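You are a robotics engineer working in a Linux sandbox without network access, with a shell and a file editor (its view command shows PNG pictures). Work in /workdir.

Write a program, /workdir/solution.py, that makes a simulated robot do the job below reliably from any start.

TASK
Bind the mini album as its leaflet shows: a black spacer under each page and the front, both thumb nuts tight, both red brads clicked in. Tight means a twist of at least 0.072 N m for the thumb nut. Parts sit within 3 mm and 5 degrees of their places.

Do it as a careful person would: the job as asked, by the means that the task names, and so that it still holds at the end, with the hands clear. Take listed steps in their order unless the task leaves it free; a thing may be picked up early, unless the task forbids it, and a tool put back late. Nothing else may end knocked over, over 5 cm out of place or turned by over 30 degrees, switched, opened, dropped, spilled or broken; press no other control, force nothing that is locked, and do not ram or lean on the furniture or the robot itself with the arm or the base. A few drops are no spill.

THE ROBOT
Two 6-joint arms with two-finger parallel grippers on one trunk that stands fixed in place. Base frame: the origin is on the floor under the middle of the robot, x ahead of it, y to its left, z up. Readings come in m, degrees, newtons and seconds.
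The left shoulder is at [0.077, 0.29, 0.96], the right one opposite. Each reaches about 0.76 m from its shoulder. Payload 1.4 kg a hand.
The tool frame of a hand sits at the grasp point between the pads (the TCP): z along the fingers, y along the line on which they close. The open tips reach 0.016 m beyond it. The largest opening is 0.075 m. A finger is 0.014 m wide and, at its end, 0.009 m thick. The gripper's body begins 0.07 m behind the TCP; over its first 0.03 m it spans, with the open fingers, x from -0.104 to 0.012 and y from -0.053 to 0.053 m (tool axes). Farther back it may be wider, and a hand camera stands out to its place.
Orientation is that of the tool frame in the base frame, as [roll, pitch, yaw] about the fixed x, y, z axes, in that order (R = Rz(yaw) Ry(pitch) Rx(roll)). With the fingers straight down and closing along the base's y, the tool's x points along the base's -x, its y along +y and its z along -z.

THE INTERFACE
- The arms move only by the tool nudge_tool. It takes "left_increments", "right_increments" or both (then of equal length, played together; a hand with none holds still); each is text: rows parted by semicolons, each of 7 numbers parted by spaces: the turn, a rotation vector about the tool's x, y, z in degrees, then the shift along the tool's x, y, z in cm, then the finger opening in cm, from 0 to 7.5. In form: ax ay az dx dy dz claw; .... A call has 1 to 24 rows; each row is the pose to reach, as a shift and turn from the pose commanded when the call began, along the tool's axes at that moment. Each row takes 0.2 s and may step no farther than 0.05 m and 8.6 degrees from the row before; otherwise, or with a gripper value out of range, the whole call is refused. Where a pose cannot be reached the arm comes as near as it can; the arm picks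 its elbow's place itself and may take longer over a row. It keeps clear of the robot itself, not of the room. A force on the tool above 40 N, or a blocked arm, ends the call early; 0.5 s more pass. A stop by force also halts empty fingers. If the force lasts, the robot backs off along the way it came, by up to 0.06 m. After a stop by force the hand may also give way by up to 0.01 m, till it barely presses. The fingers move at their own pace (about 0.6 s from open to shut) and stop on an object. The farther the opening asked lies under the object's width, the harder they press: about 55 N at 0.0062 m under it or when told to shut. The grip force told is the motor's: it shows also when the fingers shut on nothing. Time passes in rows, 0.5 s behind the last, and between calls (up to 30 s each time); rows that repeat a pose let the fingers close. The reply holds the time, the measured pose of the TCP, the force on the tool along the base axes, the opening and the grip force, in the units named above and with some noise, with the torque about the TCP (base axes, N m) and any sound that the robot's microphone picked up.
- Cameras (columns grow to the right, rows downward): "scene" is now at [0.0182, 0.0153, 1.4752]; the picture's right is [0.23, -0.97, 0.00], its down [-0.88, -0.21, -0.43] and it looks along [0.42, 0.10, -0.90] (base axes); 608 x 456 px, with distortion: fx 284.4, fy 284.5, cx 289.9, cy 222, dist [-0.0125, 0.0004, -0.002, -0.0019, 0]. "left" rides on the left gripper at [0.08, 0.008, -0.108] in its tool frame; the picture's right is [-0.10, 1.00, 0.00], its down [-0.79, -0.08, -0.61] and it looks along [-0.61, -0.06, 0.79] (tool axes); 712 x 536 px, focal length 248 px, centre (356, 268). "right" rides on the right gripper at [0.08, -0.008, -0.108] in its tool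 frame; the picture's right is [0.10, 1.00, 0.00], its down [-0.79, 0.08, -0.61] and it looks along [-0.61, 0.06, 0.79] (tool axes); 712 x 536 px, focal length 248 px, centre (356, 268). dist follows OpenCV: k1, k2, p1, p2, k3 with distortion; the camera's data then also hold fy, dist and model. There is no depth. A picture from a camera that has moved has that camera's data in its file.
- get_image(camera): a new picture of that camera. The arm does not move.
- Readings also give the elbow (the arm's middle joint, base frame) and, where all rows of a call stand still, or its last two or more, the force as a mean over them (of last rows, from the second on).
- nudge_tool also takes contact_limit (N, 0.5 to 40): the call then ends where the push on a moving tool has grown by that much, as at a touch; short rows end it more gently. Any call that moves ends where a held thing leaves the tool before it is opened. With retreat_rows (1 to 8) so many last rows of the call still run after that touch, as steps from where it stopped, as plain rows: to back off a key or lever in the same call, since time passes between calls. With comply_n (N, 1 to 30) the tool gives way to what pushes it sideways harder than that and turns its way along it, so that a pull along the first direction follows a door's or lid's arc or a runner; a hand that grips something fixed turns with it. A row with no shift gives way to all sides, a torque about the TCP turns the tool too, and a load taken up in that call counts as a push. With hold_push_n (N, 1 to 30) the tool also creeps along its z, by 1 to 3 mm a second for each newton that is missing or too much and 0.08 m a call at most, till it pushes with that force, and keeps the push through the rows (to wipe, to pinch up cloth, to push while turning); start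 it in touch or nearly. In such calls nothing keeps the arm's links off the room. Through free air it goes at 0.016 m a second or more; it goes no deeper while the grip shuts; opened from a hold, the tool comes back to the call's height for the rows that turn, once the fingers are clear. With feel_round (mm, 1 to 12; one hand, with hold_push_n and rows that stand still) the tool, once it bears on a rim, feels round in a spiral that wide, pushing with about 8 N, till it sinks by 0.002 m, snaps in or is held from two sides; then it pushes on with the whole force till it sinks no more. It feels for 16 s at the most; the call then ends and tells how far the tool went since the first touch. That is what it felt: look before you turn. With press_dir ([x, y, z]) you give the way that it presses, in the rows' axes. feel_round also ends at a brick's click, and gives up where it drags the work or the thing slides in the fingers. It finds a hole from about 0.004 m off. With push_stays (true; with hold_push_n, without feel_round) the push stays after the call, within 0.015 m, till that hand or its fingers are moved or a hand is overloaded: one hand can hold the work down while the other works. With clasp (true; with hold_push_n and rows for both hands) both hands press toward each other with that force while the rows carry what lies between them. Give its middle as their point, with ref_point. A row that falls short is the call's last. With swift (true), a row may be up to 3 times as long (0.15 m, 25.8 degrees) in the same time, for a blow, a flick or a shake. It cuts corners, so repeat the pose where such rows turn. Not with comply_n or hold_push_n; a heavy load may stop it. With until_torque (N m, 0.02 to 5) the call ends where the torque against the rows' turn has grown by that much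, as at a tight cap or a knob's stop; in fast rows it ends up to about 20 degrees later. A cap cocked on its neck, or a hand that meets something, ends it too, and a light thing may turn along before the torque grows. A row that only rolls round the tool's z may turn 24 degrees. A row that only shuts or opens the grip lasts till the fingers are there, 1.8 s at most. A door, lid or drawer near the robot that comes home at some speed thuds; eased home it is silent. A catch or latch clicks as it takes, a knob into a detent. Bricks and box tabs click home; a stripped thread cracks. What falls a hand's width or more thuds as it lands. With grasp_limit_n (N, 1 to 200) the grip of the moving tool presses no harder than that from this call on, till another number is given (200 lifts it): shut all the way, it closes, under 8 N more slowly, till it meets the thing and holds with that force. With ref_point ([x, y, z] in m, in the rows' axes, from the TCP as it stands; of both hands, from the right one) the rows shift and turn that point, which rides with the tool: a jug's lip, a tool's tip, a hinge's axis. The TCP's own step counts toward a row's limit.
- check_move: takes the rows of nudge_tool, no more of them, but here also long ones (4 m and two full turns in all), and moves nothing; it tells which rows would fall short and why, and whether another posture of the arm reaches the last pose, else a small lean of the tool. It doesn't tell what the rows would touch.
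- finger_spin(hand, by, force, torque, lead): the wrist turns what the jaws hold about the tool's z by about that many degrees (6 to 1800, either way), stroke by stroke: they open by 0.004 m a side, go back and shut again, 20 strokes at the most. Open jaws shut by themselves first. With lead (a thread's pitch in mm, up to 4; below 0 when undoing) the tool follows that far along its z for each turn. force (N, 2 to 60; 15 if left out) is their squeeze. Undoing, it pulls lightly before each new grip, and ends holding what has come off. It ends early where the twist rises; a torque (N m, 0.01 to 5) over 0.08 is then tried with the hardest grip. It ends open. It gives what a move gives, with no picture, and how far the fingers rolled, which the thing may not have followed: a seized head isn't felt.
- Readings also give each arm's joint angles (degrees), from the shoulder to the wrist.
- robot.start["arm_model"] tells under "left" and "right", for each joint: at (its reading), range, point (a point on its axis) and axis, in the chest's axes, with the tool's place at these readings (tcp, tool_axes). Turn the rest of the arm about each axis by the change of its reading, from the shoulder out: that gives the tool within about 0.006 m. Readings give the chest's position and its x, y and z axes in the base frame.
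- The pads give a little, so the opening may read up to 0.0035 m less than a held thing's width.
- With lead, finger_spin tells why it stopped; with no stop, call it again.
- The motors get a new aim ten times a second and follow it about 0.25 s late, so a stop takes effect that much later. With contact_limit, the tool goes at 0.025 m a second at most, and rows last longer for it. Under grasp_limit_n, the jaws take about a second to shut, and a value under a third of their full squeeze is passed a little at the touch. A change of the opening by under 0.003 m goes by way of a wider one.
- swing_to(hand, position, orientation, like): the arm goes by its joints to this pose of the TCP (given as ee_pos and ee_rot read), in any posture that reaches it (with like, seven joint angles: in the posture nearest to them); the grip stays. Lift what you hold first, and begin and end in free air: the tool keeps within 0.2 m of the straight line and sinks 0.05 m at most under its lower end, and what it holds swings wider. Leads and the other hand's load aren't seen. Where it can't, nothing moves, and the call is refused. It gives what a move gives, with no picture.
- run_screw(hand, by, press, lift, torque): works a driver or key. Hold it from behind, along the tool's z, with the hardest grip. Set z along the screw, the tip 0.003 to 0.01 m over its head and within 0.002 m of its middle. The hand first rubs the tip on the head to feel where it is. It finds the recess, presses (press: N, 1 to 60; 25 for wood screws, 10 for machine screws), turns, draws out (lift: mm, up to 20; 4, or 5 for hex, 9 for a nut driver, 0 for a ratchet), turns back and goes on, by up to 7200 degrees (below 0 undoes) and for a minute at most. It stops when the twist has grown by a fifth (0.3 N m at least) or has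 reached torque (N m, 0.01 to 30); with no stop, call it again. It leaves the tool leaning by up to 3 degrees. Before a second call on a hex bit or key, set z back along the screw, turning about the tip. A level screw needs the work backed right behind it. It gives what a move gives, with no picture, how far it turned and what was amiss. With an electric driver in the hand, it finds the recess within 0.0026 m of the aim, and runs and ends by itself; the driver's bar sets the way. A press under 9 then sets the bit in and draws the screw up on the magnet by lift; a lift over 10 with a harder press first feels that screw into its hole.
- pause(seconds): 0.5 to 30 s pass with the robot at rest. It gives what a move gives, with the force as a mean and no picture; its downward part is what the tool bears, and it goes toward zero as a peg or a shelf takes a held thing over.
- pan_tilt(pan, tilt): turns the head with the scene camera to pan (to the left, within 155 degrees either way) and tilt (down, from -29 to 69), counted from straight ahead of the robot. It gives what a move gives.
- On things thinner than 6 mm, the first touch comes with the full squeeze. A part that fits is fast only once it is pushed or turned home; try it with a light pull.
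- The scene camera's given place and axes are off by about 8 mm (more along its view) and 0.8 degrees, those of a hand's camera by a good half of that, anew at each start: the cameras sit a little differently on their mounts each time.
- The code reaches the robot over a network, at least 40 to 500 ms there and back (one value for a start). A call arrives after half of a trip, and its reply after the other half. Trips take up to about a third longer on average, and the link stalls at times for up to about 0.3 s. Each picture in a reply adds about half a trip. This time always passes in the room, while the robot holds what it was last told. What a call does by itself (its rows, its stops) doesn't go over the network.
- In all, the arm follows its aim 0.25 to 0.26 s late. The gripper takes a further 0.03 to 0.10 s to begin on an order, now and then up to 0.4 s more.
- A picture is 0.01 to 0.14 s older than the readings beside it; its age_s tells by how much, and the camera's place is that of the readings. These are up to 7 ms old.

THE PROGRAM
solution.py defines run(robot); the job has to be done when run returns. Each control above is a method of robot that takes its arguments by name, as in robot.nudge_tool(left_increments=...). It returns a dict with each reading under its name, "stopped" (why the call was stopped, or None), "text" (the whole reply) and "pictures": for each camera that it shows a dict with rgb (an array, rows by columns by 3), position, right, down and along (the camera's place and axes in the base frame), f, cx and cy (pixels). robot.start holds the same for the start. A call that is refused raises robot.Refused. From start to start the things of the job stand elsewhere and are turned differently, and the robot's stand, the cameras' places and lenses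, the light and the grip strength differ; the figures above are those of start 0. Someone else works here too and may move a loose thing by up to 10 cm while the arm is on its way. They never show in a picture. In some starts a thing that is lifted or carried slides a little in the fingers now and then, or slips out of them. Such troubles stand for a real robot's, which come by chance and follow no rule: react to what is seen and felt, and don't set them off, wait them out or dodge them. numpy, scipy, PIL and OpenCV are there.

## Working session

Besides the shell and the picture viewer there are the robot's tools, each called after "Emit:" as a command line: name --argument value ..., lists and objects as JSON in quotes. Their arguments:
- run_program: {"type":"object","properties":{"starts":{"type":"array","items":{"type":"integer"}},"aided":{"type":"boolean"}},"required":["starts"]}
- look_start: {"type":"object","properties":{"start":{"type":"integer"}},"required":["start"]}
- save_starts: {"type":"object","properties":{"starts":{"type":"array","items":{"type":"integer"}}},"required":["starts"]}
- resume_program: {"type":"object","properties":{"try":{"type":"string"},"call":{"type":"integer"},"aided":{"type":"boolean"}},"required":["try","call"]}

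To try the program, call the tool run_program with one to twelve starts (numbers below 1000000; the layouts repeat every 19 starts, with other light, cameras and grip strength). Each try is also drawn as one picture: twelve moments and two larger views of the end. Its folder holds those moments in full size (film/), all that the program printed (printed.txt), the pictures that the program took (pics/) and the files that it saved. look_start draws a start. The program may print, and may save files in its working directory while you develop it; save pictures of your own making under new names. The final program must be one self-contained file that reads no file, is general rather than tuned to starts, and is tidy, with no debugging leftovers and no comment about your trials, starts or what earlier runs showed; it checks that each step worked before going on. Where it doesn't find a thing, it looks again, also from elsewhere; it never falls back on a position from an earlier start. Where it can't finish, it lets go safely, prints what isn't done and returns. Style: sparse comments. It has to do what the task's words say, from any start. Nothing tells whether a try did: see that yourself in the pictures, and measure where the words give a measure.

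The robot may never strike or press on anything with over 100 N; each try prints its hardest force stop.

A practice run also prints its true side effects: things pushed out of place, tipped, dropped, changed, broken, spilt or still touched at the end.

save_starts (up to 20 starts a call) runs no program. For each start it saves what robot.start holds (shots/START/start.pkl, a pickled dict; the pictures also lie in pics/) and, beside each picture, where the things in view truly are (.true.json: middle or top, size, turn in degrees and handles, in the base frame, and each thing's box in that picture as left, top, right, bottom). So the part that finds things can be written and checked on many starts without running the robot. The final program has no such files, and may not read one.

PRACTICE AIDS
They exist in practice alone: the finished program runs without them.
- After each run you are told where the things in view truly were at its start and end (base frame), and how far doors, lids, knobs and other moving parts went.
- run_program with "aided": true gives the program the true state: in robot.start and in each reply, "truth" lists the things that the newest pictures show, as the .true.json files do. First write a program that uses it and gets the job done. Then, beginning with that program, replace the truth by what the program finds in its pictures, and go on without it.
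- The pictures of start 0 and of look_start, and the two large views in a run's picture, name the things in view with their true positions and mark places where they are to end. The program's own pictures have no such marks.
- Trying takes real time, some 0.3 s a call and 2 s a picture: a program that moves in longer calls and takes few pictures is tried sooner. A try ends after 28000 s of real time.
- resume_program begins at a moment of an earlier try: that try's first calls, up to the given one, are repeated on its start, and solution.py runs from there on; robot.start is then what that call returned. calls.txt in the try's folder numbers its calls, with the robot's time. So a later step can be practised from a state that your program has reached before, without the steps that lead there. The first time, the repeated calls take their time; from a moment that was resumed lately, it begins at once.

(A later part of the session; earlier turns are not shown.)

```bash
cd /workdir; ls; ls -d */ | head -50; wc -l src/*.py; cat build.sh; cat tr.sh st.sh nt.sh; cat ed.py
```

```text
P.pkl
__pycache__
an1.py
an10.py
an11.py
an12.py
an13.py
an14.py
an15.py
an16.py
an17.py
an18.py
an19.py
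an2.py
an20.py
an21.py
an22.py
an23.py
an24.py
an25.py
an3.py
an30.npz
an30.py
an31.py
an32.py
an33.py
an34.py
an35.py
an36.py
an37.py
an38.py
an39.py
an4.py
an40.py
an41.py
an42.py
an43.py
an44.py
an45.py
an46.py
an47.py
an48.py
an49.py
an5.py
an50.py
an51.py
an52.py
an53.py
an54.py
an55.py
an56.py
an57.py
an58.py
an59.py
an6.py
an7.py
an8.py
an9.py
build.sh
cal.pkl
dims.py
ed.py
kin.py
lib.py
lint.py
mont.py
nt.sh
ov.py
pics
replay.py
res.sh
runs
scenes.py
shots
solution.py
src
src_v1
src_v2
src_v3
src_v4
src_v5
st.sh
start0
tr.sh
v
x1.py
x2.py
x3.py
xs.py
__pycache__/
pics/
runs/
shots/
src/
src_v1/
src_v2/
src_v3/
src_v4/
src_v5/
start0/
v/
   89 src/a_geom.py
  404 src/b_vision.py
  298 src/c_motion.py
  482 src/d_task.py
  324 src/e_knobs.py
  168 src/z_debug.py
 1765 total
#!/bin/bash
# build.sh dev|final
cd /workdir
if [ "$1" = final ]; then cat src/[a-y]_*.py > solution.py; else cat src/[a-z]_*.py $2 > solution.py; fi
python3 -m py_compile solution.py && wc -l solution.py
#!/bin/bash
# tr.sh RUN from to [cols]
awk -v a=$2 -v b=$3 '$1+0>=a && $1+0<=b' /workdir/runs/$1/trace.txt | grep -v "learn\|walnut" | sed 's/  */ /g; s/\[ /[/g; s/ \]/]/g' | cut -c1-${4:-150}
#!/bin/bash
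# st.sh RUN from to : compact threading trace
./tr.sh $1 $2 $3 200 | grep -v " go " | awk '/ o[0-9]+ /{o=$2; f=$4} /feel/{s=$4 $5} /play ->/{sub(/.*off /,""); sub(/ M .*/,""); p=$0} /check ->/{t=$1; sub(/.*-> /,""); print t, o, f, s, $0, "|", p; p="";s=""} /====|plan|seated|TROUBLE/{print}'
#!/bin/bash
# nt.sh RUN [from] : compact nut trace (one line per turn)
sed 's/  */ /g; s/\[ /[/g; s/ \]/]/g' runs/$1/trace.txt | awk -v a=${2:-0} '/ feel /{on=1} !on{next} $1+0<a{next}
/TRUE/{t=$0; sub(/.*TRUE /,"",t); gsub(/nut |back /,"",t)}
/play ->/ && !/ f 0.0/{p=$0; sub(/.*-> /,"",p); sub(/ off/,"",p)}
/ turn ->/{print $1, "  turn lag", $4, "sum", $8, "g", $12, p}
/TEXT|TROUBLE/{print substr($0,1,170)}
/check_knob ->/{c=$0; sub(/.*-> /,"",c); split(c,b," "); print $1, "chk", b[1],b[2],b[3], "|", t, "|", p; p=""}
/nut_height/{print $1, "h", $4, "|", t}'
def sub(f,a,b,n=1):
    s=open(f).read(); assert s.count(a)>=1,(f,a); assert n==0 or s.count(a)==n,(f,a,s.count(a)); open(f,'w').write(s.replace(a,b))
def cut(f,a,b,new):
    s=open(f).read(); assert s.count(a)==1,(f,a,s.count(a)); i=s.index(a); j=s.index(b,i+len(a)) if b else len(s); open(f,'w').write(s[:i]+new+s[j:])
A='src/a_geom.py';B='src/b_vision.py';C='src/c_motion.py';D='src/d_task.py';E='src/e_knobs.py';Z='src/z_debug.py'
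```

```bash
cd /workdir; cat src/a_geom.py src/c_motion.py
```

```text
"""Binds the mini album: spacers, pages and front onto the posts, then the thumb nuts and the brads."""
import re
from collections import namedtuple
from functools import lru_cache

import cv2
import numpy as np
from scipy.ndimage import uniform_filter1d
from scipy.spatial.transform import Rotation

MM = 1e-3
DEG = np.pi / 180
norm = np.linalg.norm
inv = np.linalg.inv
ALL_ROUND = np.arange(0, 360, 6) * DEG


class Trouble(Exception):
    """A step did not work out."""


# ---------------------------------------------------------------- poses (4 x 4)

def pose(p=(0, 0, 0), turn=(0, 0, 0)):
    T = np.eye(4)
    T[:3, :3] = cv2.Rodrigues(np.asarray(turn, float))[0]
    T[:3, 3] = p
    return T


def level(p, yaw):
    return pose(p, (0, 0, yaw))


def apply(T, points):
    return np.asarray(points, float) @ T[:3, :3].T + T[:3, 3]


def turn_of(T):
    sine = np.array([T[2, 1] - T[1, 2], T[0, 2] - T[2, 0], T[1, 0] - T[0, 1]]) / 2
    cosine = (T[0, 0] + T[1, 1] + T[2, 2] - 1) / 2
    if cosine < -.9:
        return Rotation.from_matrix(T[:3, :3]).as_rotvec()
    return sine / np.sinc(np.arctan2(norm(sine), cosine) / np.pi)


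def twist(T):
    return np.r_[T[:3, 3], turn_of(T)]


def yaw_of(T):
    return np.arctan2(T[1, 0], T[0, 0])


def lean_of(T):
    return np.arccos(np.clip(T[2, 2], -1, 1))


def wrap(angle):
    return (angle + np.pi) % (2 * np.pi) - np.pi


def moved(T, shift):
    T = T.copy()
    T[:3, 3] += shift
    return T


def above(T, height):
    return moved(T, (0, 0, height))


def apart(A, B):
    return norm((A - B)[:2, 3])


def between(A, B, count):
    """Even steps from A up to B."""
    way = twist(inv(A) @ B)
    return [A @ pose(t * way[:3], t * way[3:]) for t in np.arange(1, count + 1) / count]


def hand_pose(p, heading, tilt=0.0):
    """Fingers down and leaning toward the heading, with the camera behind them."""
    return level(p, heading) @ pose(turn=(0, np.pi - tilt, 0))


def spread(xy, z, lean, yaw):
    return np.array([xy * MM, xy * MM, z * MM, lean * DEG, lean * DEG, yaw * DEG])


# ---------------------------------------------------------------- the arms

JOINTS = [0, 1, 3, 4, 5, 6]
OPEN = .075
FRICTION = np.array([.17, .5, .24, .15, .24, .27]) * DEG     # how far each joint trails its aim
CREEP = np.array([.2, .19, .3, .3, .28, .35]) * DEG         # the travel over which that builds up
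STIFFNESS = np.array([80, 80, 80, 10, 10, 10])              # N m per radian
PLAY = .14 * DEG                                            # how far the first link trails its motor
PLATE_EDGE, PLATE_TOP = .171, -.105                         # the mounting plate, in the chest's frame
CAMERA_BOX = np.array(box(62, 98, -26, 26, -126, -90)) * MM
# Errors of an arm's readings: joint zeros, sag, place of the base, seat of the gripper, and a passing rest.
PASSING = spread(.8, .8, .35, .2)
ERRORS = np.r_[[2 * DEG] * 9, [12 * MM] * 3, spread(1.5, 1.5, .6, .6), PASSING]


def slack_after(slack, change):
    """The joints' friction (-1 to 1) after a further turn."""
    way = np.sign(change)
    return way + (slack - way) * np.exp(-abs(change) / CREEP)


def motors_for(goal, link, motor):
    """The motors' angles that bring the links to `goal`, in spite of the first joint's play."""
    turn = goal[0] - link[0]
    return np.r_[goal[0] + PLAY * np.sign(turn) if abs(turn) > .035 * DEG else motor[0], goal[1:]]


@lru_cache(maxsize=None)
def hand_points(width):
    """Points all over the hand and its camera, in the tool frame."""
    half = width / 2 / MM + 29
    solids = [s.points for s in gripper_model(width)] + [CAMERA_BOX, np.array(box(-72, 0, -half, half, -60, -29)) * MM]
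    return np.vstack([(t * p[:, None] + (1 - t) * p).reshape(-1, 3) for p in solids for t in (.17, .33, .5)])


class Arm:
    """One arm with its camera. It learns its own errors, so that poses here are true ones."""

    def __init__(self, robot, side):
        self.robot, self.side = robot, side
        start = robot.start
        model = start['arm_model'][side]
        self.chest = pose(start['chest position'], Rotation.from_matrix(np.array(start['chest axes']).T).as_rotvec())
        axes = np.array(model['axis'], float)[JOINTS] @ self.chest[:3, :3].T
        self.axes = axes / norm(axes, axis=1)[:, None]
        self.points = apply(self.chest, np.array(model['point'])[JOINTS])
        self.screws = np.zeros((6, 4, 4))
        self.screws[:, :3, :3] = np.cross(np.eye(3), self.axes[:, None])
        self.screws[:, :3, 3] = np.cross(self.points, self.axes)
        self.zero = np.radians(model['at'])[JOINTS]
        self.low, self.high = np.radians(model['range'])[JOINTS].T
        self.home = self.chest @ pose(model['tcp'], Rotation.from_matrix(np.array(model['tool_axes']).T).as_rotvec())
        self.errors, self.doubt = np.zeros(len(ERRORS)), np.diag(ERRORS ** 2)
        self.q, self.read = self.zero, self.home
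        self.slack, self.lag, self.load = np.zeros(6), 0.0, np.zeros(6)
        self.claw = OPEN
        self.calibrated = self.parked = self.clicked = False
        self.held = self.taken = self.grey = None
        self.sense(start)
        self.mount = inv(self.read) @ camera_of(start['pictures'][side])

    def chain(self, q):
        """The tool's pose at joint angles q, and its Jacobian."""
        angles = (q - self.zero)[:, None, None]
        frames = np.eye(4) + np.sin(angles) * self.screws + (1 - np.cos(angles)) * self.screws @ self.screws
        for k in range(1, 6):
            frames[k] = frames[k - 1] @ frames[k]
        T = frames[5] @ self.home
        axes = (frames[:, :3, :3] @ self.axes[..., None])[..., 0].T
        arms = T[:3, 3:] - (frames[:, :3, :3] @ self.points[..., None])[..., 0].T - frames[:, :3, 3].T
        return T, np.vstack([axes[[1, 2, 0]] * arms[[2, 0, 1]] - axes[[2, 0, 1]] * arms[[1, 2, 0]], axes])

    def nominal(self, q):
        return self.chain(q)[0]

    def actual(self, q, errors=None):
        e = self.errors if errors is None else errors
        q = q + e[:6]
        q[1:4] += e[6:9] * self.chain(q)[1][2, 1:4]
        T = self.nominal(q) @ pose(e[12:15], e[15:18])
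        T[:3, :3] = pose(turn=e[21:24])[:3, :3] @ T[:3, :3]
        return moved(T, e[9:12] + e[18:21])

    def link(self):
        return self.q - np.eye(6)[0] * PLAY * self.lag

    def tool(self):
        return self.actual(self.link())

    def solve(self, target, seed=None, model=None):
        """Joint angles for a pose of the tool, or None if it is out of reach."""
        model = model or self.actual
        q = self.guess(target) if seed is None else seed
        for _ in range(16):
            T = model(q)
            miss = np.r_[target[:3, 3] - T[:3, 3], turn_of(target @ T.T)]
            if norm(miss) < 3e-5:
                return q
            J = self.chain(q)[1]
            step = np.linalg.solve(J.T @ J + 1e-6 * np.eye(6), J.T @ miss)
            q = np.clip(q + step * min(1, .5 / abs(step).max()), self.low, self.high)
        return None

    def bearing(self, T):
        return np.arctan2(*(T[1::-1, 3] - self.points[0, 1::-1]))

    def guess(self, target):
        def bearings(T):
            return self.bearing(T), wrap(np.arctan2(-T[0, 1], T[1, 1]) - self.bearing(T))

        q = np.array([0, 45, 85, 45, 90, 0]) * DEG
        change = np.subtract(bearings(target), bearings(self.nominal(q)))
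        q[[0, 5]] += wrap(change) * np.sign(self.axes[[0, 5], 2])
        return np.clip(q, self.low, self.high)

    def ease(self, target, width=OPEN):
        """How far (in degrees) a pose keeps from the joints' limits; negative if it cannot be taken."""
        q = self.solve(target)
        if q is None:
            return -1.0
        for T in (moved(target, -self.errors[9:12]), self.nominal(q)):
            x, _, z = apply(inv(self.chest) @ T, hand_points(width)).T
            if np.maximum(x - PLATE_EDGE, z - PLATE_TOP).min() < 8 * MM:
                return -1.0
        room = np.minimum(q - self.low, self.high - q) / DEG
        return min(room.min(), (self.high[2] - q[2]) / DEG, q[2] / DEG - 12)

    def sense(self, reply):
        turn = Rotation.from_euler('xyz', reply[self.side + '_ee_rot'], degrees=True).as_rotvec()
        read = pose(reply[self.side + '_ee_pos'], turn)
        q = np.radians(reply[self.side + '_joint angles'])[JOINTS]
        finer = self.solve(read, q, self.nominal)
        q = q if finer is None or abs(finer - q).max() > .5 * DEG else finer
        way = twist(inv(self.read) @ read)
        self.forget(np.exp(-norm(way[:3]) / .08 - norm(way[3:]) / .5))
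        self.lag = np.clip(self.lag + (q[0] - self.q[0]) / PLAY, -1, 1)
        self.slack = slack_after(self.slack, q - self.q)
        self.q, self.read, self.reply = q, read, reply
        self.width = reply[self.side + '_gripper_width']
        for word in re.findall('snap|click|pop', ' '.join(re.findall('heard:.*', reply['text']))):
            self.clicked = word != 'pop'

    def forget(self, keep):
        fade = np.r_[np.ones(18), np.full(6, keep)]
        fresh = np.r_[np.full(6, (.05 * DEG) ** 2 * (1 - keep)), np.zeros(12), PASSING ** 2 * (1.03 - keep ** 2)]
        self.errors = self.errors * fade
        self.doubt = self.doubt * np.outer(fade, fade) + np.diag(fresh)

    def send(self, rows, **options):
        """Plays poses given in the tool's frame."""
        text = ';'.join(' '.join('%.4f' % v for v in (*turn_of(T) / DEG, *T[:3, 3] * 100, self.claw * 100)) for T in rows)
        try:
            self.sense(self.robot.nudge_tool(**{self.side + '_increments': text}, **options))
        except self.robot.Refused as refusal:
            raise Trouble('a move was refused: %s' % refusal)
        if self.reply['stopped']:
            self.load = np.zeros(6)
            raise Trouble('the %s arm was stopped: %s' % (self.side, self.reply['stopped']))

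    def command(self):
        """The joints' present aim, from which the next rows count; under load it lies beyond what the tool touches."""
        return self.q + self.slack * FRICTION + self.load

    def bearing_down(self, q, force):
        """How far the joints' aim has to lie beyond q for a downward push."""
        return -force * self.chain(q)[1][2] / STIFFNESS

    def step(self, goal, pace):
        """One call toward the link angles `goal`, on a straight line, making up for friction and play."""
        change = goal - self.link()
        goal = motors_for(goal, self.link(), self.q)
        begin = self.command()
        aim = goal + slack_after(self.slack, goal - self.q) * FRICTION
        if norm(self.chain(self.q)[1][:3] @ change) < 2 * MM:
            aim -= .2 * (aim - begin + self.load)
        first, last = self.nominal(begin), self.nominal(aim)
        way = [self.nominal(begin + t * (aim - begin)) for t in np.linspace(0, 1, 9)]
        angle = max(norm(turn_of(inv(a) @ b)) for a, b in zip(way, way[1:])) * 8
        count = int(np.ceil(max(norm((last - first)[:3, 3]) / pace, angle / (7 * DEG), 1e-3)))
        speeds = np.r_[.5, np.ones(count - 1), .35, .15] if count > 1 or norm((last - first)[:3, 3]) > 3 * MM else np.ones(1)
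        rows = []
        for t in (np.cumsum(speeds) / speeds.sum())[:24]:
            T = self.nominal(begin + t * (aim - begin))
            T[:3, 3] = first[:3, 3] + t * (last - first)[:3, 3]
            rows.append(inv(first) @ T)
        self.load = np.zeros(6)
        self.send(rows)

    def miss(self, target):
        off = twist(inv(target) @ self.tool())
        return max(norm(off[:3]), norm(off[3:]) * .05)

    def angles(self, target, seed=None):
        goal = self.solve(target, seed)
        if goal is None:
            raise Trouble('a pose is out of reach')
        return goal

    def go(self, target, within=4 * MM, pace=35 * MM, tries=5, until=None):
        goal, short = self.angles(target), np.zeros(6)
        for _ in range(tries):
            self.step(goal, pace)
            push = self.reply[self.side + '_wrist_force'][2]
            if push > 5.5:
                self.load = self.bearing_down(self.q, push)
            if push > 5.5 or (until() if until else self.miss(target) < within):
                break
            if 'out of reach' in self.reply['text'] and self.miss(target) > 4 * MM:
                raise Trouble('the %s arm falls short of a pose' % self.side)
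            before, short = short, goal - self.link()
            first, second = (self.chain(self.q)[1][:3] @ np.c_[before, short]).T
            if norm(first) < 30 * MM and first @ second > (4 * MM) ** 2:
                self.load = before + short
                break

    def play(self, path, forces=0.0, **options):
        """Follows poses, one a row, bearing down with the given forces."""
        first = self.nominal(self.command())
        link, motor, slack = self.link(), self.q, self.slack
        rows = []
        for k, (target, force) in enumerate(zip(path, np.broadcast_to(forces, len(path))), 1):
            link, before = self.angles(target, link), link
            motor, before = motors_for(link, before, motor), motor
            slack = slack_after(slack, motor - before)
            aim = motor + slack * FRICTION + self.bearing_down(motor, force) + max(1 - k / 3, 0) * self.load
            rows.append(inv(first) @ self.nominal(aim))
        self.send(rows, **options)
        self.load = aim - self.q - self.slack * FRICTION

    def press(self, target, force, rows=8):
        self.play(between(self.tool(), target, rows), np.linspace(0, force, rows))

    def feel(self, contact, sway, force, phase, ease_off):
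        """Sinks to the pose where what is held catches, and bears down more and more while it sways two ways."""
        start = 2.5 * MM * ease_off
        path = between(self.tool(), above(contact, start), 3)
        for k in range(1, 22):
            swing = np.sin(phase + 2 * np.pi * k / np.array([5, 14])) @ sway * min(1, k / 2, (21 - k) / 2)
            path.append(above(moved(contact, swing), start * max(1 - k / 6, 0)))
        self.play(path, force * np.clip((np.arange(24) - 8) / 14, 0 if ease_off else .25, 1))

    def relax(self):
        if norm(self.chain(self.q)[1][:3] @ self.load) > MM:
            self.step(self.link(), 8 * MM)

    def rise(self, height):
        """Straight up to a height, as far as the arm reaches."""
        gap = height - self.tool()[2, 3]
        while gap > 3 * MM and self.solve(moved(self.tool(), (0, 0, gap))) is None:
            gap -= 5 * MM
        if gap > 3 * MM:
            self.go(moved(self.tool(), (0, 0, gap)), tries=1, pace=20 * MM)

    def grip(self, width, force=None):
        self.claw = float(np.clip(width, 0, OPEN))
        aim = self.command()
        self.send([np.eye(4)] * 2, **({'grasp_limit_n': force} if force else {}))
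        self.load += aim - self.command()

    def look(self, table):
        tool = self.tool()
        view = View(self.robot.get_image(camera=self.side)['pictures'][self.side], tool @ self.mount)
        view.link = self.link()
        view.hide(gripper_model(self.width), tool)
        return view.balance(np.r_[tool[:2, 3], table], .15, self.grey)

    def learn(self, view, found, known):
        """A thing known to be at `known` was found elsewhere: that is the arm's own error (a Kalman step)."""
        relative = inv(view.camera) @ found.T
        noise = 5 * inv(found.info + np.diag(spread(50, 50, 30, 30) ** -2)) + np.diag(spread(.15, .25, .1, .05) ** 2)

        def offset(errors):
            return twist(inv(known) @ self.actual(view.link, errors) @ self.mount @ relative)

        errors = self.errors
        for again in range(3):
            here = offset(errors)
            H = np.stack([offset(errors + d) - here for d in np.eye(len(errors)) * 1e-5], 1) / 1e-5
            news = here + H @ (self.errors - errors)
            surprise = news @ np.linalg.solve(H @ self.doubt @ H.T + noise, news)
            if surprise > 25 and not again:
                self.doubt[18:, 18:] += np.diag(PASSING ** 2) * surprise / 12
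            gain = self.doubt @ H.T @ inv(H @ self.doubt @ H.T + noise)
            errors = self.errors - gain @ news
        self.errors, self.doubt = errors, self.doubt - gain @ H @ self.doubt
        view.camera = self.actual(view.link) @ self.mount

    def seat_camera(self, views):
        """Finds the camera's true seat on the hand from the open fingers, which stand out in the mean of the views."""
        mean = View(dict(views[0].picture, rgb=np.mean([v.raw for v in views], axis=0)), self.mount)
        fingers = placed(gripper_model(OPEN), inv(self.mount))
        found = fit(mean, fingers, self.mount, spread(5, 5, .4, .4), (14, 12, 10, 7, 5, 3, 2, 1.5))
        if found.score < .7:
            return False
        self.mount = self.mount @ inv(found.T) @ self.mount
        return True
```

```bash
cd /workdir; cat src/d_task.py
```

```text
# ---------------------------------------------------------------- the job

PAGES = ('blue', 'red', 'cream', 'green')       # the leaflet's order, from the back up
HALF_TURN = level((0, 0, 0), np.pi)
BITE = 4.5 * MM                                 # how far the fingertips reach below a sheet's top face
SHOULDER = 8.7 * MM                             # where a post widens, from its tip
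GOOD = .72                                      # share of an outline that has to be found
THREAD = 6 * 360 * DEG                          # how far a nut turns from where it takes hold
TIGHT = .17                                     # N m read at the wrist, of which up to .09 is friction
REACH = 103 * DEG                               # how far the wrist rolls either way on a nut


def lowest(hand):
    return apply(hand, np.array(box(-6, 6, 0, 0, TIP, TIP)) * MM)[:, 2].min()


def grip_pose(ahead, heading, tilt, height):
    """The hand in a thing's frame, its fingertips so far ahead of the middle and reaching down to a height."""
    hand = hand_pose((0, 0, 0), heading, tilt)
    tips = apply(hand, (0, 0, TIP * MM))
    return moved(hand, (ahead * np.cos(heading) - tips[0], ahead * np.sin(heading) - tips[1], height - lowest(hand)))


class Part:
    def __init__(self, name, shapes, width, height):
        self.name, self.shapes, self.width = name, shapes, width * MM
        self.height = height * MM               # of its frame over the table, as it is laid out
        self.opening = min(self.width + 18 * MM, OPEN)
        self.T = None
        self.barred, self.refuted = [], []


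class Sheet(Part):
    """A flat part that goes on the posts."""

    def __init__(self, name, shapes, width, thickness):
        super().__init__(name, shapes, width, 13 + thickness)
        self.thickness = thickness * MM
        self.strip = name == 'spacer'
        self.holes = np.array([(s * HOLE_X, 0 if self.strip else HOLE_Y, -thickness) for s in (-1, 1)]) * MM

    def grips(self, _):
        """Ways to hold it clear of the rails it lies on, each with its cost."""
        for heading in (0, np.pi):
            for tilt in (15, 20, 25, 30, 35) if self.strip else (-15, -10, 0, 10, 15, 20, 25, 30):
                for offset in (0,) if self.strip else (0, -12, 12, -48, 48):
                    cost = abs(tilt - 10) * .4 + abs(offset) * .4 + 8 * (offset > 20)
                    yield cost, grip_pose(offset * MM, heading, tilt * DEG, -BITE)


class Knob(Part):
    """A nut or a brad; its frame is in the middle of the face that it stands on."""

    def __init__(self, name, shapes, width, height, place, clear):
        super().__init__(name, shapes, width, height)
        self.place, self.clear = np.array(place) * MM, clear * MM
        self.doubt, self.upright, self.arm, self.turned = None, False, None, 0.0

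    def put(self, T, across, up):
        self.T, self.doubt = level(T[:3, 3], 0), np.diag([across, across, up]) ** 2

    def grips(self, bearing):
        for tilt in (0,) if self.upright else (0, 15, 20, 25, 30, 35, 40, 44, 47, 50, 52):
            for aside in (REACH / DEG - 4,) if self.upright else (0, -20, 20):
                ahead = 3 * MM if tilt else 0
                yield tilt * .5 + abs(aside) * .1, grip_pose(ahead, bearing + aside * DEG, tilt * DEG, self.clear)


class Job:
    def __init__(self, robot):
        self.robot = robot
        self.arms = [Arm(robot, 'right'), Arm(robot, 'left')]
        self.album = self.table = self.block = None
        self.height = 0.0
        self.todo, self.done, self.vacant = [], [], []
        for name in PAGES + ('front',):
            shapes, thickness = (front_model(), COVER) if name == 'front' else (page_model(name), CARD)
            self.todo += [Sheet('spacer', spacer_model(), 16, STRIP), Sheet(name, shapes, 2 * HALF_WIDTH, thickness)]
        self.todo += [Knob('nut', nut_model(), 18, 0, (s * HOLE_X, HOLE_Y), 3) for s in (-1, 1)]
        self.todo += [Knob('brad', brad_model(), 14.4, BLOCK, (s * BRAD_X, BRAD_Y), 1.5) for s in (-1, 1)]

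    def left(self, name):
        return [part for part in self.todo if part.name == name]

    def seat(self, part):
        """A part's place on the album as it now stands."""
        if isinstance(part, Knob):
            return pose((*part.place, self.height))
        return pose((0, HOLE_Y * MM - part.holes[0, 1], self.height + part.thickness))

    def album_model(self):
        sheets = [part for part in self.done if isinstance(part, Sheet)]
        knobs = [part for part in self.done if isinstance(part, Knob)]
        model = back_model()
        for sheet in sheets:
            model += placed(sheet.shapes if sheet in sheets[-2:] else sheet.shapes[:1], sheet.seat, 1 if sheet.name == 'front' else .5)
        capped = sum(part.name == 'nut' and part.arm is not None for part in self.done + self.todo)
        model += posts(self.height / MM)[capped:]
        return model + [s for knob in knobs for s in placed(knob.shapes, knob.seat, .5)]

    # ------------------------------------------------------------ getting about

    def travel(self, arm, target):
        safe = self.album[2, 3] + (68 + 12 * (self.height > 28 * MM)) * MM
        if apart(arm.tool(), target) > 30 * MM or norm(turn_of(inv(arm.tool()) @ target)) > 15 * DEG:
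            arm.rise(safe)
            high = above(target, max(safe - target[2, 3], 0))
            arm.go(target if arm.solve(high) is None else high, 12 * MM)
        if arm.miss(target) > 4 * MM:
            arm.go(target)

    def hover(self, arm, spot, heading, tilt):
        """Takes up a viewpoint, or the nearest one that the arm reaches."""
        inward = np.r_[arm.points[0, :2] - spot[:2], 0]
        poses = (hand_pose(spot + share * inward, heading, tilt) for share in np.arange(0, .4, .03))
        target = next((T for T in poses if arm.ease(T) > 3), None)
        if target is not None:
            self.travel(arm, target)
        return arm.look(self.table)

    def park(self, arm):
        if not arm.parked:
            if self.album is not None:
                arm.rise(self.album[2, 3] + 110 * MM)
            aside = arm.chest @ hand_pose((.25, .37 if arm.side == 'left' else -.37, .04), 0)
            arm.go(arm.actual(arm.solve(aside, model=arm.nominal)), 20 * MM)
            arm.parked = True

    def use(self, arm):
        for other in self.arms:
            if other is not arm:
                self.park(other)
        arm.parked = False

    def plan(self, part, start, goals):
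        """The cheapest way to carry a part from start to one of the goals: cost, arm, grip and goal."""
        def ease(T):
            return min(arm.ease(above(T @ grip, h), part.opening) for h in (0, 55 * MM))

        best = None
        options = [(cost + 6 * arm.parked, arm, grip) for arm in self.arms for cost, grip in part.grips(arm.bearing(start))]
        for cost, arm, grip in sorted(options, key=lambda option: option[0]):
            if best and cost + 4 > best[0]:
                break
            first = ease(start)
            if first < 3 or any(arm is other and np.allclose(start @ grip, T, atol=.03) for other, T in part.barred):
                continue
            for goal in goals:
                room = min(first, ease(goal))
                if room > 3 and (best is None or cost + 200 / room < best[0]):
                    best = cost + 200 / room, arm, grip, goal
        return best

    # ------------------------------------------------------------ finding things

    def overview(self):
        for arm in self.arms:
            self.park(arm)
        picture = self.robot.get_image(camera='scene')['pictures']['scene']
        view = View(picture, camera_of(picture))
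        view.hide([shape(box(0, PLATE_EDGE / MM, -400, 400, PLATE_TOP / MM, PLATE_TOP / MM), 'black')], self.arms[0].chest, 3)
        for arm in self.arms:
            view.hide([shape(box(-110, 110, -70, 70, -250, 20), 'black')], arm.tool())
        return view

    def find_album(self):
        middle = self.arms[0].chest[:3, 3] + (.42, 0, -.2)
        for pan in (None, 0, -25, 25):
            if pan is not None:
                self.robot.pan_tilt(pan=pan, tilt=62)
            view = self.overview().balance(middle, .25)
            starts = [search(view, back_model(), middle + (0, 0, z), .22, ALL_ROUND[::2], step=3 * MM)[0][1] for z in (-.04, 0, .04)]
            found = best_of(fit(view, back_model(), T @ flip, spread(15, 30, .3, 5), (5, 4, 3, 3, 2, 1.5))
                            for T in starts for flip in (np.eye(4), HALF_TURN))
            if found.score > .5:
                self.album = level(found.T[:3, 3], yaw_of(found.T))
                self.table = self.album[2, 3] - HOLDER_DEPTH * MM
                view.balance(self.album[:3, 3], .25)
                for name in ('front',) + PAGES + ('spacer', 'brad', 'nut'):
                    self.survey(view, name, self.album[:2, 3], .45, .05)
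                return
        raise Trouble('the album is not in view')

    def survey(self, view, name, middle, radius, least):
        """Looks for the missing parts of a name in a view."""
        missing = [part for part in self.left(name) if part.T is None]
        if not missing:
            return
        view.hide(self.album_model(), self.album)
        for part in self.todo:
            if part.T is not None and not part.name == name == 'brad':
                view.hide(part.shapes[:1], part.T)
        shapes, count = (block_model(len(self.left(name))), 1) if name == 'brad' else (missing[0].shapes, len(missing))
        places = spot(view, shapes, np.r_[middle, self.table + missing[0].height], radius, count + 3)
        places = [(merit * .4 ** sum(apart(T, R) < 35 * MM for R in missing[0].refuted), T) for merit, T in places]
        places = sorted(places, key=lambda place: -place[0])[:count]
        places = [T for merit, T in places if merit > max(least, .55 * places[0][0])]
        if name == 'brad' and places:
            self.set_block(places[0], 8 * MM)
        for part, T in zip(missing * (name != 'brad'), sorted(places, key=lambda T: -T[0, 3])):
            if isinstance(part, Knob):
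                part.put(T, 10 * MM, 3 * MM)
            else:
                part.T = level(T[:3, 3], yaw_of(T))

    def set_block(self, T, doubt):
        """Places the brads' block, and with it the brads: the nearer one first."""
        self.block = level(T[:3, 3], yaw_of(T))
        brads = self.left('brad')
        places = [self.block @ pose((x * MM, 0, 0)) for x in (-BLOCK_X, BLOCK_X)[:len(brads)]]
        for brad, place in zip(brads, sorted(places, key=lambda T: norm(T[:2, 3] - self.arms[0].points[0, :2]))):
            brad.put(place, doubt, doubt / 2)

    def scan(self, part, middle, radius):
        """Looks for a missing part round a place, with the camera of the nearer hand."""
        arm = min(self.arms, key=lambda arm: norm(middle - arm.points[0, :2]))
        self.use(arm)
        arm.claw = OPEN
        bearing = arm.bearing(level((*middle, 0), 0))
        place = np.r_[middle - .09 * np.array([np.cos(bearing), np.sin(bearing)]), self.table + .16]
        self.survey(self.hover(arm, place, bearing, 25 * DEG), part.name, middle, radius, .15)

    def find(self, part):
        """Looks for a missing part where it was, on its way to the album, and then all over the table."""
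        album = self.album[:2, 3]
        for middle in np.linspace(part.refuted[-1][:2, 3], album, 3) if part.refuted else ():
            if part.T is None:
                self.scan(part, middle, .14)
        if part.T is None and len(part.refuted) < 4:
            self.survey(self.overview().balance(self.album[:3, 3], .25), part.name, album, .42, .05)
        for shift in ((.2, -.1), (0, -.2), (.1, .1), (-.1, .15), (-.05, .28), (-.13, -.1)):
            if part.T is None:
                self.scan(part, album + shift, .16)

    def lose(self, part):
        part.refuted.append(part.T)
        part.T = None

    # ------------------------------------------------------------ measuring

    def calibrate(self, arm):
        """Views of the album from several sides tell the arm's errors."""
        def match(view, flip, shift):
            found = measure(view, self.album_model(), moved(self.album @ flip, shift), 50 * MM)
            for lift in (18, -18, 36, -36):
                if found.score < GOOD + .1:
                    guess = moved(self.album @ flip, shift + (0, 0, lift * MM))
                    found = best_of([found, measure(view, self.album_model(), guess, 50 * MM)])
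            return settle(view, self.album_model(), found)

        self.use(arm)
        arm.claw = OPEN
        bearing = arm.bearing(self.album)
        views = []
        for ahead, aside, height, turn, tilt in ((0, 0, 120, 0, 0), (-20, 40, 90, 75, 15), (60, 0, 95, 0, 25),
                                                 (-20, -40, 90, -75, 15), (-40, 0, 85, 0, 0)):
            place = apply(level(self.album[:3, 3], bearing), np.array([ahead, aside, height]) * MM)
            views.append(self.hover(arm, place, bearing + turn * DEG, tilt * DEG))
        flips = (np.eye(4),) if any(a.calibrated for a in self.arms) else (np.eye(4), HALF_TURN)
        first = best_of(match(views[0], flip, np.zeros(3)) for flip in flips)
        shift = (first.T - self.album)[:3, 3] * (first.score > GOOD)
        if first.score > GOOD + .15:
            flips = [flip for flip in flips if abs(wrap(yaw_of(first.T) - yaw_of(self.album @ flip))) < 90 * DEG]
        trials = [[match(view, flip, shift) for view in views] for flip in flips]
        side = int(np.argmax([sum(f.score for f in fits) for fits in trials]))
        good = [(view, found) for view, found in zip(views, trials[side]) if found.score > GOOD]
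        if len(good) < 3 or not arm.seat_camera(views):
            return
        self.album = self.album @ flips[side]
        for view, found in good:
            arm.forget(0)
            arm.learn(view, found, self.album)
        arm.calibrated, arm.grey = True, np.median([view.grey for view in views], axis=0)

    def sight_album(self, arm, view):
        model = self.album_model()
        found = settle(view, model, measure(view, model, self.album))
        if found.score < GOOD and found.seen > 250:
            found = best_of([found, settle(view, model, measure(view, model, self.album, 15 * MM, 4))])
        good = found.score > GOOD - .1 and (found.seen > 250 or norm((found.T - self.album)[:3, 3]) < 4 * MM)
        if good:
            arm.learn(view, found, self.album)
        return good

    def recognise(self, view, shapes, guess, tries):
        """The true pose of a long part near the guess, sought within growing radii, turns and other heights."""
        for radius, turn, lift in tries:
            flips = (np.eye(4), HALF_TURN) if radius else (np.eye(4),)
            found = best_of(measure(view, shapes, above(guess @ flip, lift * MM), radius * MM, turn) for flip in flips)
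            if found.score > GOOD and found.seen > 80 and agreement(view, shapes, found.T) > .6:
                return settle(view, shapes, found).T
        return None

    def sight(self, arm, sheet, tries):
        view = arm.look(self.table)
        if self.height and apart(sheet.T, self.album) > 70 * MM:
            view.hide(self.album_model(), self.album)
        found = self.recognise(view, sheet.shapes, sheet.T, tries)
        if found is not None:
            flipped = sheet.strip and abs(wrap(yaw_of(found) - yaw_of(sheet.T))) > 90 * DEG
            sheet.T = found @ HALF_TURN if flipped else found
        return found is not None

    def sight_held(self, arm, part):
        """Measures how the part sits in the fingers, and gives the view with the part masked."""
        view = arm.look(self.table)
        if abs(arm.width - part.width) > 5 * MM:
            raise Trouble('the %s is not in the fingers' % part.name)
        guess = arm.tool() @ arm.held
        if isinstance(part, Knob):
            sunk, _ = lock_on(view, part.shapes, guess, upward(-7 * MM, 3 * MM))
            found = fit(view, part.shapes, sunk, spread(.1, 1, .3, .1), (3, 2, 1.5))
            slip = found.T[2, 3] - guess[2, 3]
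            if abs(slip) > MM:
                arm.held = inv(arm.tool()) @ above(guess, slip)
        else:
            found = measure(view, part.shapes, guess)
            for x, angle in ((0, 6), (0, -6), (6, 0), (-6, 0), (0, 14), (0, -14), (12, 0), (-12, 0)):
                if found.score < GOOD + .05:
                    found = best_of([found, measure(view, part.shapes, guess @ pose((x * MM, 0, 0), (0, angle * DEG, 0)))])
            if found.score < GOOD - .1:
                raise Trouble('the %s is not seen in the fingers' % part.name)
            arm.held = inv(arm.tool()) @ found.T
        view.hide(part.shapes, found.T)
        return view

    def check(self, arm, part):
        return self.sight_album(arm, self.sight_held(arm, part))

    # ------------------------------------------------------------ handling

    def reach(self, arm, target, across, below, over):
        def there():
            off = (arm.tool() - target)[:3, 3]
            return norm(off[:2]) < across and -below < off[2] < over

        arm.go(target, tries=8, until=there)
        arm.relax()

    def seize(self, arm, part):
        before = arm.tool()
        arm.grip(0, 50)
        if abs(arm.width - part.width) > 4 * MM or abs((arm.tool() - before)[2, 3]) > 1.5 * MM:
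            arm.grip(part.opening)
            return False
        arm.held = inv(arm.tool()) @ part.T
        arm.held[1, 3] = 0
        arm.taken = arm.link(), arm.tool()
        return True

    def lift(self, arm):
        arm.go(above(arm.tool(), 12 * MM), tries=1, pace=8 * MM)

    def let_go(self, arm, part):
        if part.name != 'nut' or part.arm is None:
            arm.relax()
        arm.grip(part.width + 9 * MM)
        arm.held = None
        arm.go(above(arm.tool(), 25 * MM), tries=1, pace=12 * MM)

    def lay_down(self, arm, part, goal):
        self.travel(arm, above(goal @ inv(arm.held), 12 * MM))
        self.sight_held(arm, part)
        self.reach(arm, goal @ inv(arm.held), 2 * MM, 2 * MM, MM)
        self.let_go(arm, part)
        part.T = goal

    def feel(self, arm, contact, attempt, swing, force, ease_off=True):
        """One try at feeling a thing in; each attempt sways in another way."""
        sway = self.album[:3, :2].T[::1 if attempt % 2 else -1] * swing * (1, .7, 1.25)[attempt % 3]
        arm.feel(contact, sway, force, attempt * np.array([2.4, 3.9]), ease_off)

    # ------------------------------------------------------------ the sheets

    def take(self, arm, sheet, grip):
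        """Picks a sheet up; False if it does not lie as it was thought to."""
        self.use(arm)
        arm.claw = sheet.opening
        self.travel(arm, above(sheet.T @ grip, 45 * MM))
        before = sheet.T
        if not self.sight(arm, sheet, ((22, 12, 0), (22, 12, -14), (130, 90, 0), (130, 90, -14))):
            self.lose(sheet)
            return False
        if apart(before, sheet.T) > 30 * MM or abs(wrap(yaw_of(before) - yaw_of(sheet.T))) > 15 * DEG:
            return False
        arm.go(above(sheet.T @ grip, 14 * MM), 2 * MM, tries=2)
        before = sheet.T
        if not self.sight(arm, sheet, ((0, 0, 0), (12, 8, 0))) or apart(before, sheet.T) > 8 * MM:
            return False
        if sheet.T[2, 3] < self.table + 8 * MM:
            self.reach(arm, above(sheet.T @ grip, BITE), 2.5 * MM, 2 * MM, 2 * MM)
            arm.press(above(sheet.T @ grip, BITE - sheet.thickness), 1.5)
        else:
            self.reach(arm, sheet.T @ grip, 2.5 * MM, 2 * MM, .8 * MM)
        return self.seize(arm, sheet)

    def hole_offsets(self, arm, sheet):
        """From the posts' tips to the underside of the holes."""
        holes = apply(inv(self.album) @ arm.tool() @ arm.held, sheet.holes)
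        return holes[np.argsort(holes[:, 0])] - np.array([(s * HOLE_X, HOLE_Y, POST) for s in (-1, 1)]) * MM

    def thread(self, arm, sheet, goal):
        """Lowers a sheet over the posts' tips, past their shoulders and down to the stack."""
        def hand(depth, aside=0.0):
            return moved(goal, self.album[:3, :3] @ (0, aside, POST * MM - self.height - depth)) @ inv(arm.held)

        if apart(sheet.T, goal) > 4 * MM:
            self.travel(arm, hand(-14 * MM, (-12 if sheet.strip else -22) * MM))
            self.check(arm, sheet)
            arm.go(hand(-4 * MM), tries=1, pace=15 * MM)
        self.check(arm, sheet)
        floor = self.album[2, 3] + self.height + (PANEL * MM if sheet.strip else 0) + 1.2 * MM
        trim = np.zeros(3)
        for attempt in range(30):
            off = self.hole_offsets(arm, sheet)
            depth, astray = -off[:, 2].mean(), norm(off[:, :2], axis=1).max() > 4.5 * MM
            bottom = min(POST * MM - self.height, lowest(hand(0)) - floor)
            if astray and off[:, 2].min() < MM:
                arm.go(above(arm.tool(), 5 * MM - off[:, 2].min()), tries=1, pace=8 * MM)
            elif depth < .8 * MM:
                trim -= .4 * self.album[:3, :2] @ off[:, :2].mean(0) * (attempt > 0 and depth > -3 * MM)
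                self.feel(arm, moved(hand(-MM), np.clip(trim, -2 * MM, 2 * MM)), attempt, 2.5 * MM, 2.2)
            elif depth < min(SHOULDER + 1.6 * MM, bottom):
                self.feel(arm, hand(np.clip(depth, 4.5 * MM, SHOULDER)), attempt, 2.5 * MM, 2.2)
            elif depth < bottom - 2.5 * MM:
                arm.press(hand(bottom), .3 * (attempt > 6), 10)
            else:
                return self.let_go(arm, sheet)
            self.check(arm, sheet)
        raise Trouble('the %s does not go down the posts' % sheet.name)

    def seated(self, arm, sheet, goal):
        """Sees whether a sheet that was let go lies in its place."""
        view = arm.look(self.table)
        found = fit(view, sheet.shapes, goal, spread(1, 3, 2, .5), (8, 6, 4, 3, 2, 1.5))
        for lift, angle in ((6, 0), (4, 5), (4, -5), (14, 0), (POST - SHOULDER / MM - self.height / MM, 0)):
            if found.score < GOOD + .1:
                guess = above(goal, lift * MM) @ pose(turn=(0, angle * DEG, 0))
                other = fit(view, sheet.shapes, guess, spread(1, 5, 3, .5), (8, 6, 4, 3, 2, 1.5))
                found = other if other.score > found.score + .08 else found
        relative = inv(view.camera) @ found.T
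        view.hide(sheet.shapes, found.T)
        self.sight_album(arm, view)
        sheet.T = view.camera @ relative
        gap = apply(inv(goal) @ sheet.T, sheet.holes)[:, 2].max() + sheet.thickness
        return found.score < GOOD or gap < (2 if sheet.name == 'front' else 4.5) * MM

    def bind(self, sheet):
        seat = self.album @ self.seat(sheet)
        goals = [seat, seat @ HALF_TURN] if sheet.strip else [seat]
        hanging = apart(sheet.T, seat) < 4 * MM
        if hanging:
            goals = [min(goals, key=lambda T: abs(wrap(yaw_of(T) - yaw_of(sheet.T))))]
        way = self.plan(sheet, sheet.T, goals)
        direct = way is not None
        if not direct or way[0] > 50:
            stops = [T @ flip for T in self.vacant if .05 < apart(T, sheet.T) < .15 for flip in (np.eye(4), HALF_TURN)]
            onward = [self.plan(sheet, T, goals) for T in stops]
            detour = self.plan(sheet, sheet.T, [T for T, then in zip(stops, onward) if then and then[0] < 50])
            if detour:
                way, direct = detour, False
        if way is None:
            self.lose(sheet)
            raise Trouble('the %s lies out of reach' % sheet.name)
        _, arm, grip, goal = way
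        try:
            if not self.take(arm, sheet, grip):
                return False
        except Trouble:
            sheet.barred.append((arm, sheet.T @ grip))
            raise
        if not hanging:
            self.lift(arm)
        if not direct:
            self.lay_down(arm, sheet, goal)
            return False
        if not sheet.strip and not hanging:
            self.vacant.append(sheet.T)
        self.thread(arm, sheet, goal)
        return self.seated(arm, sheet, goal)
```

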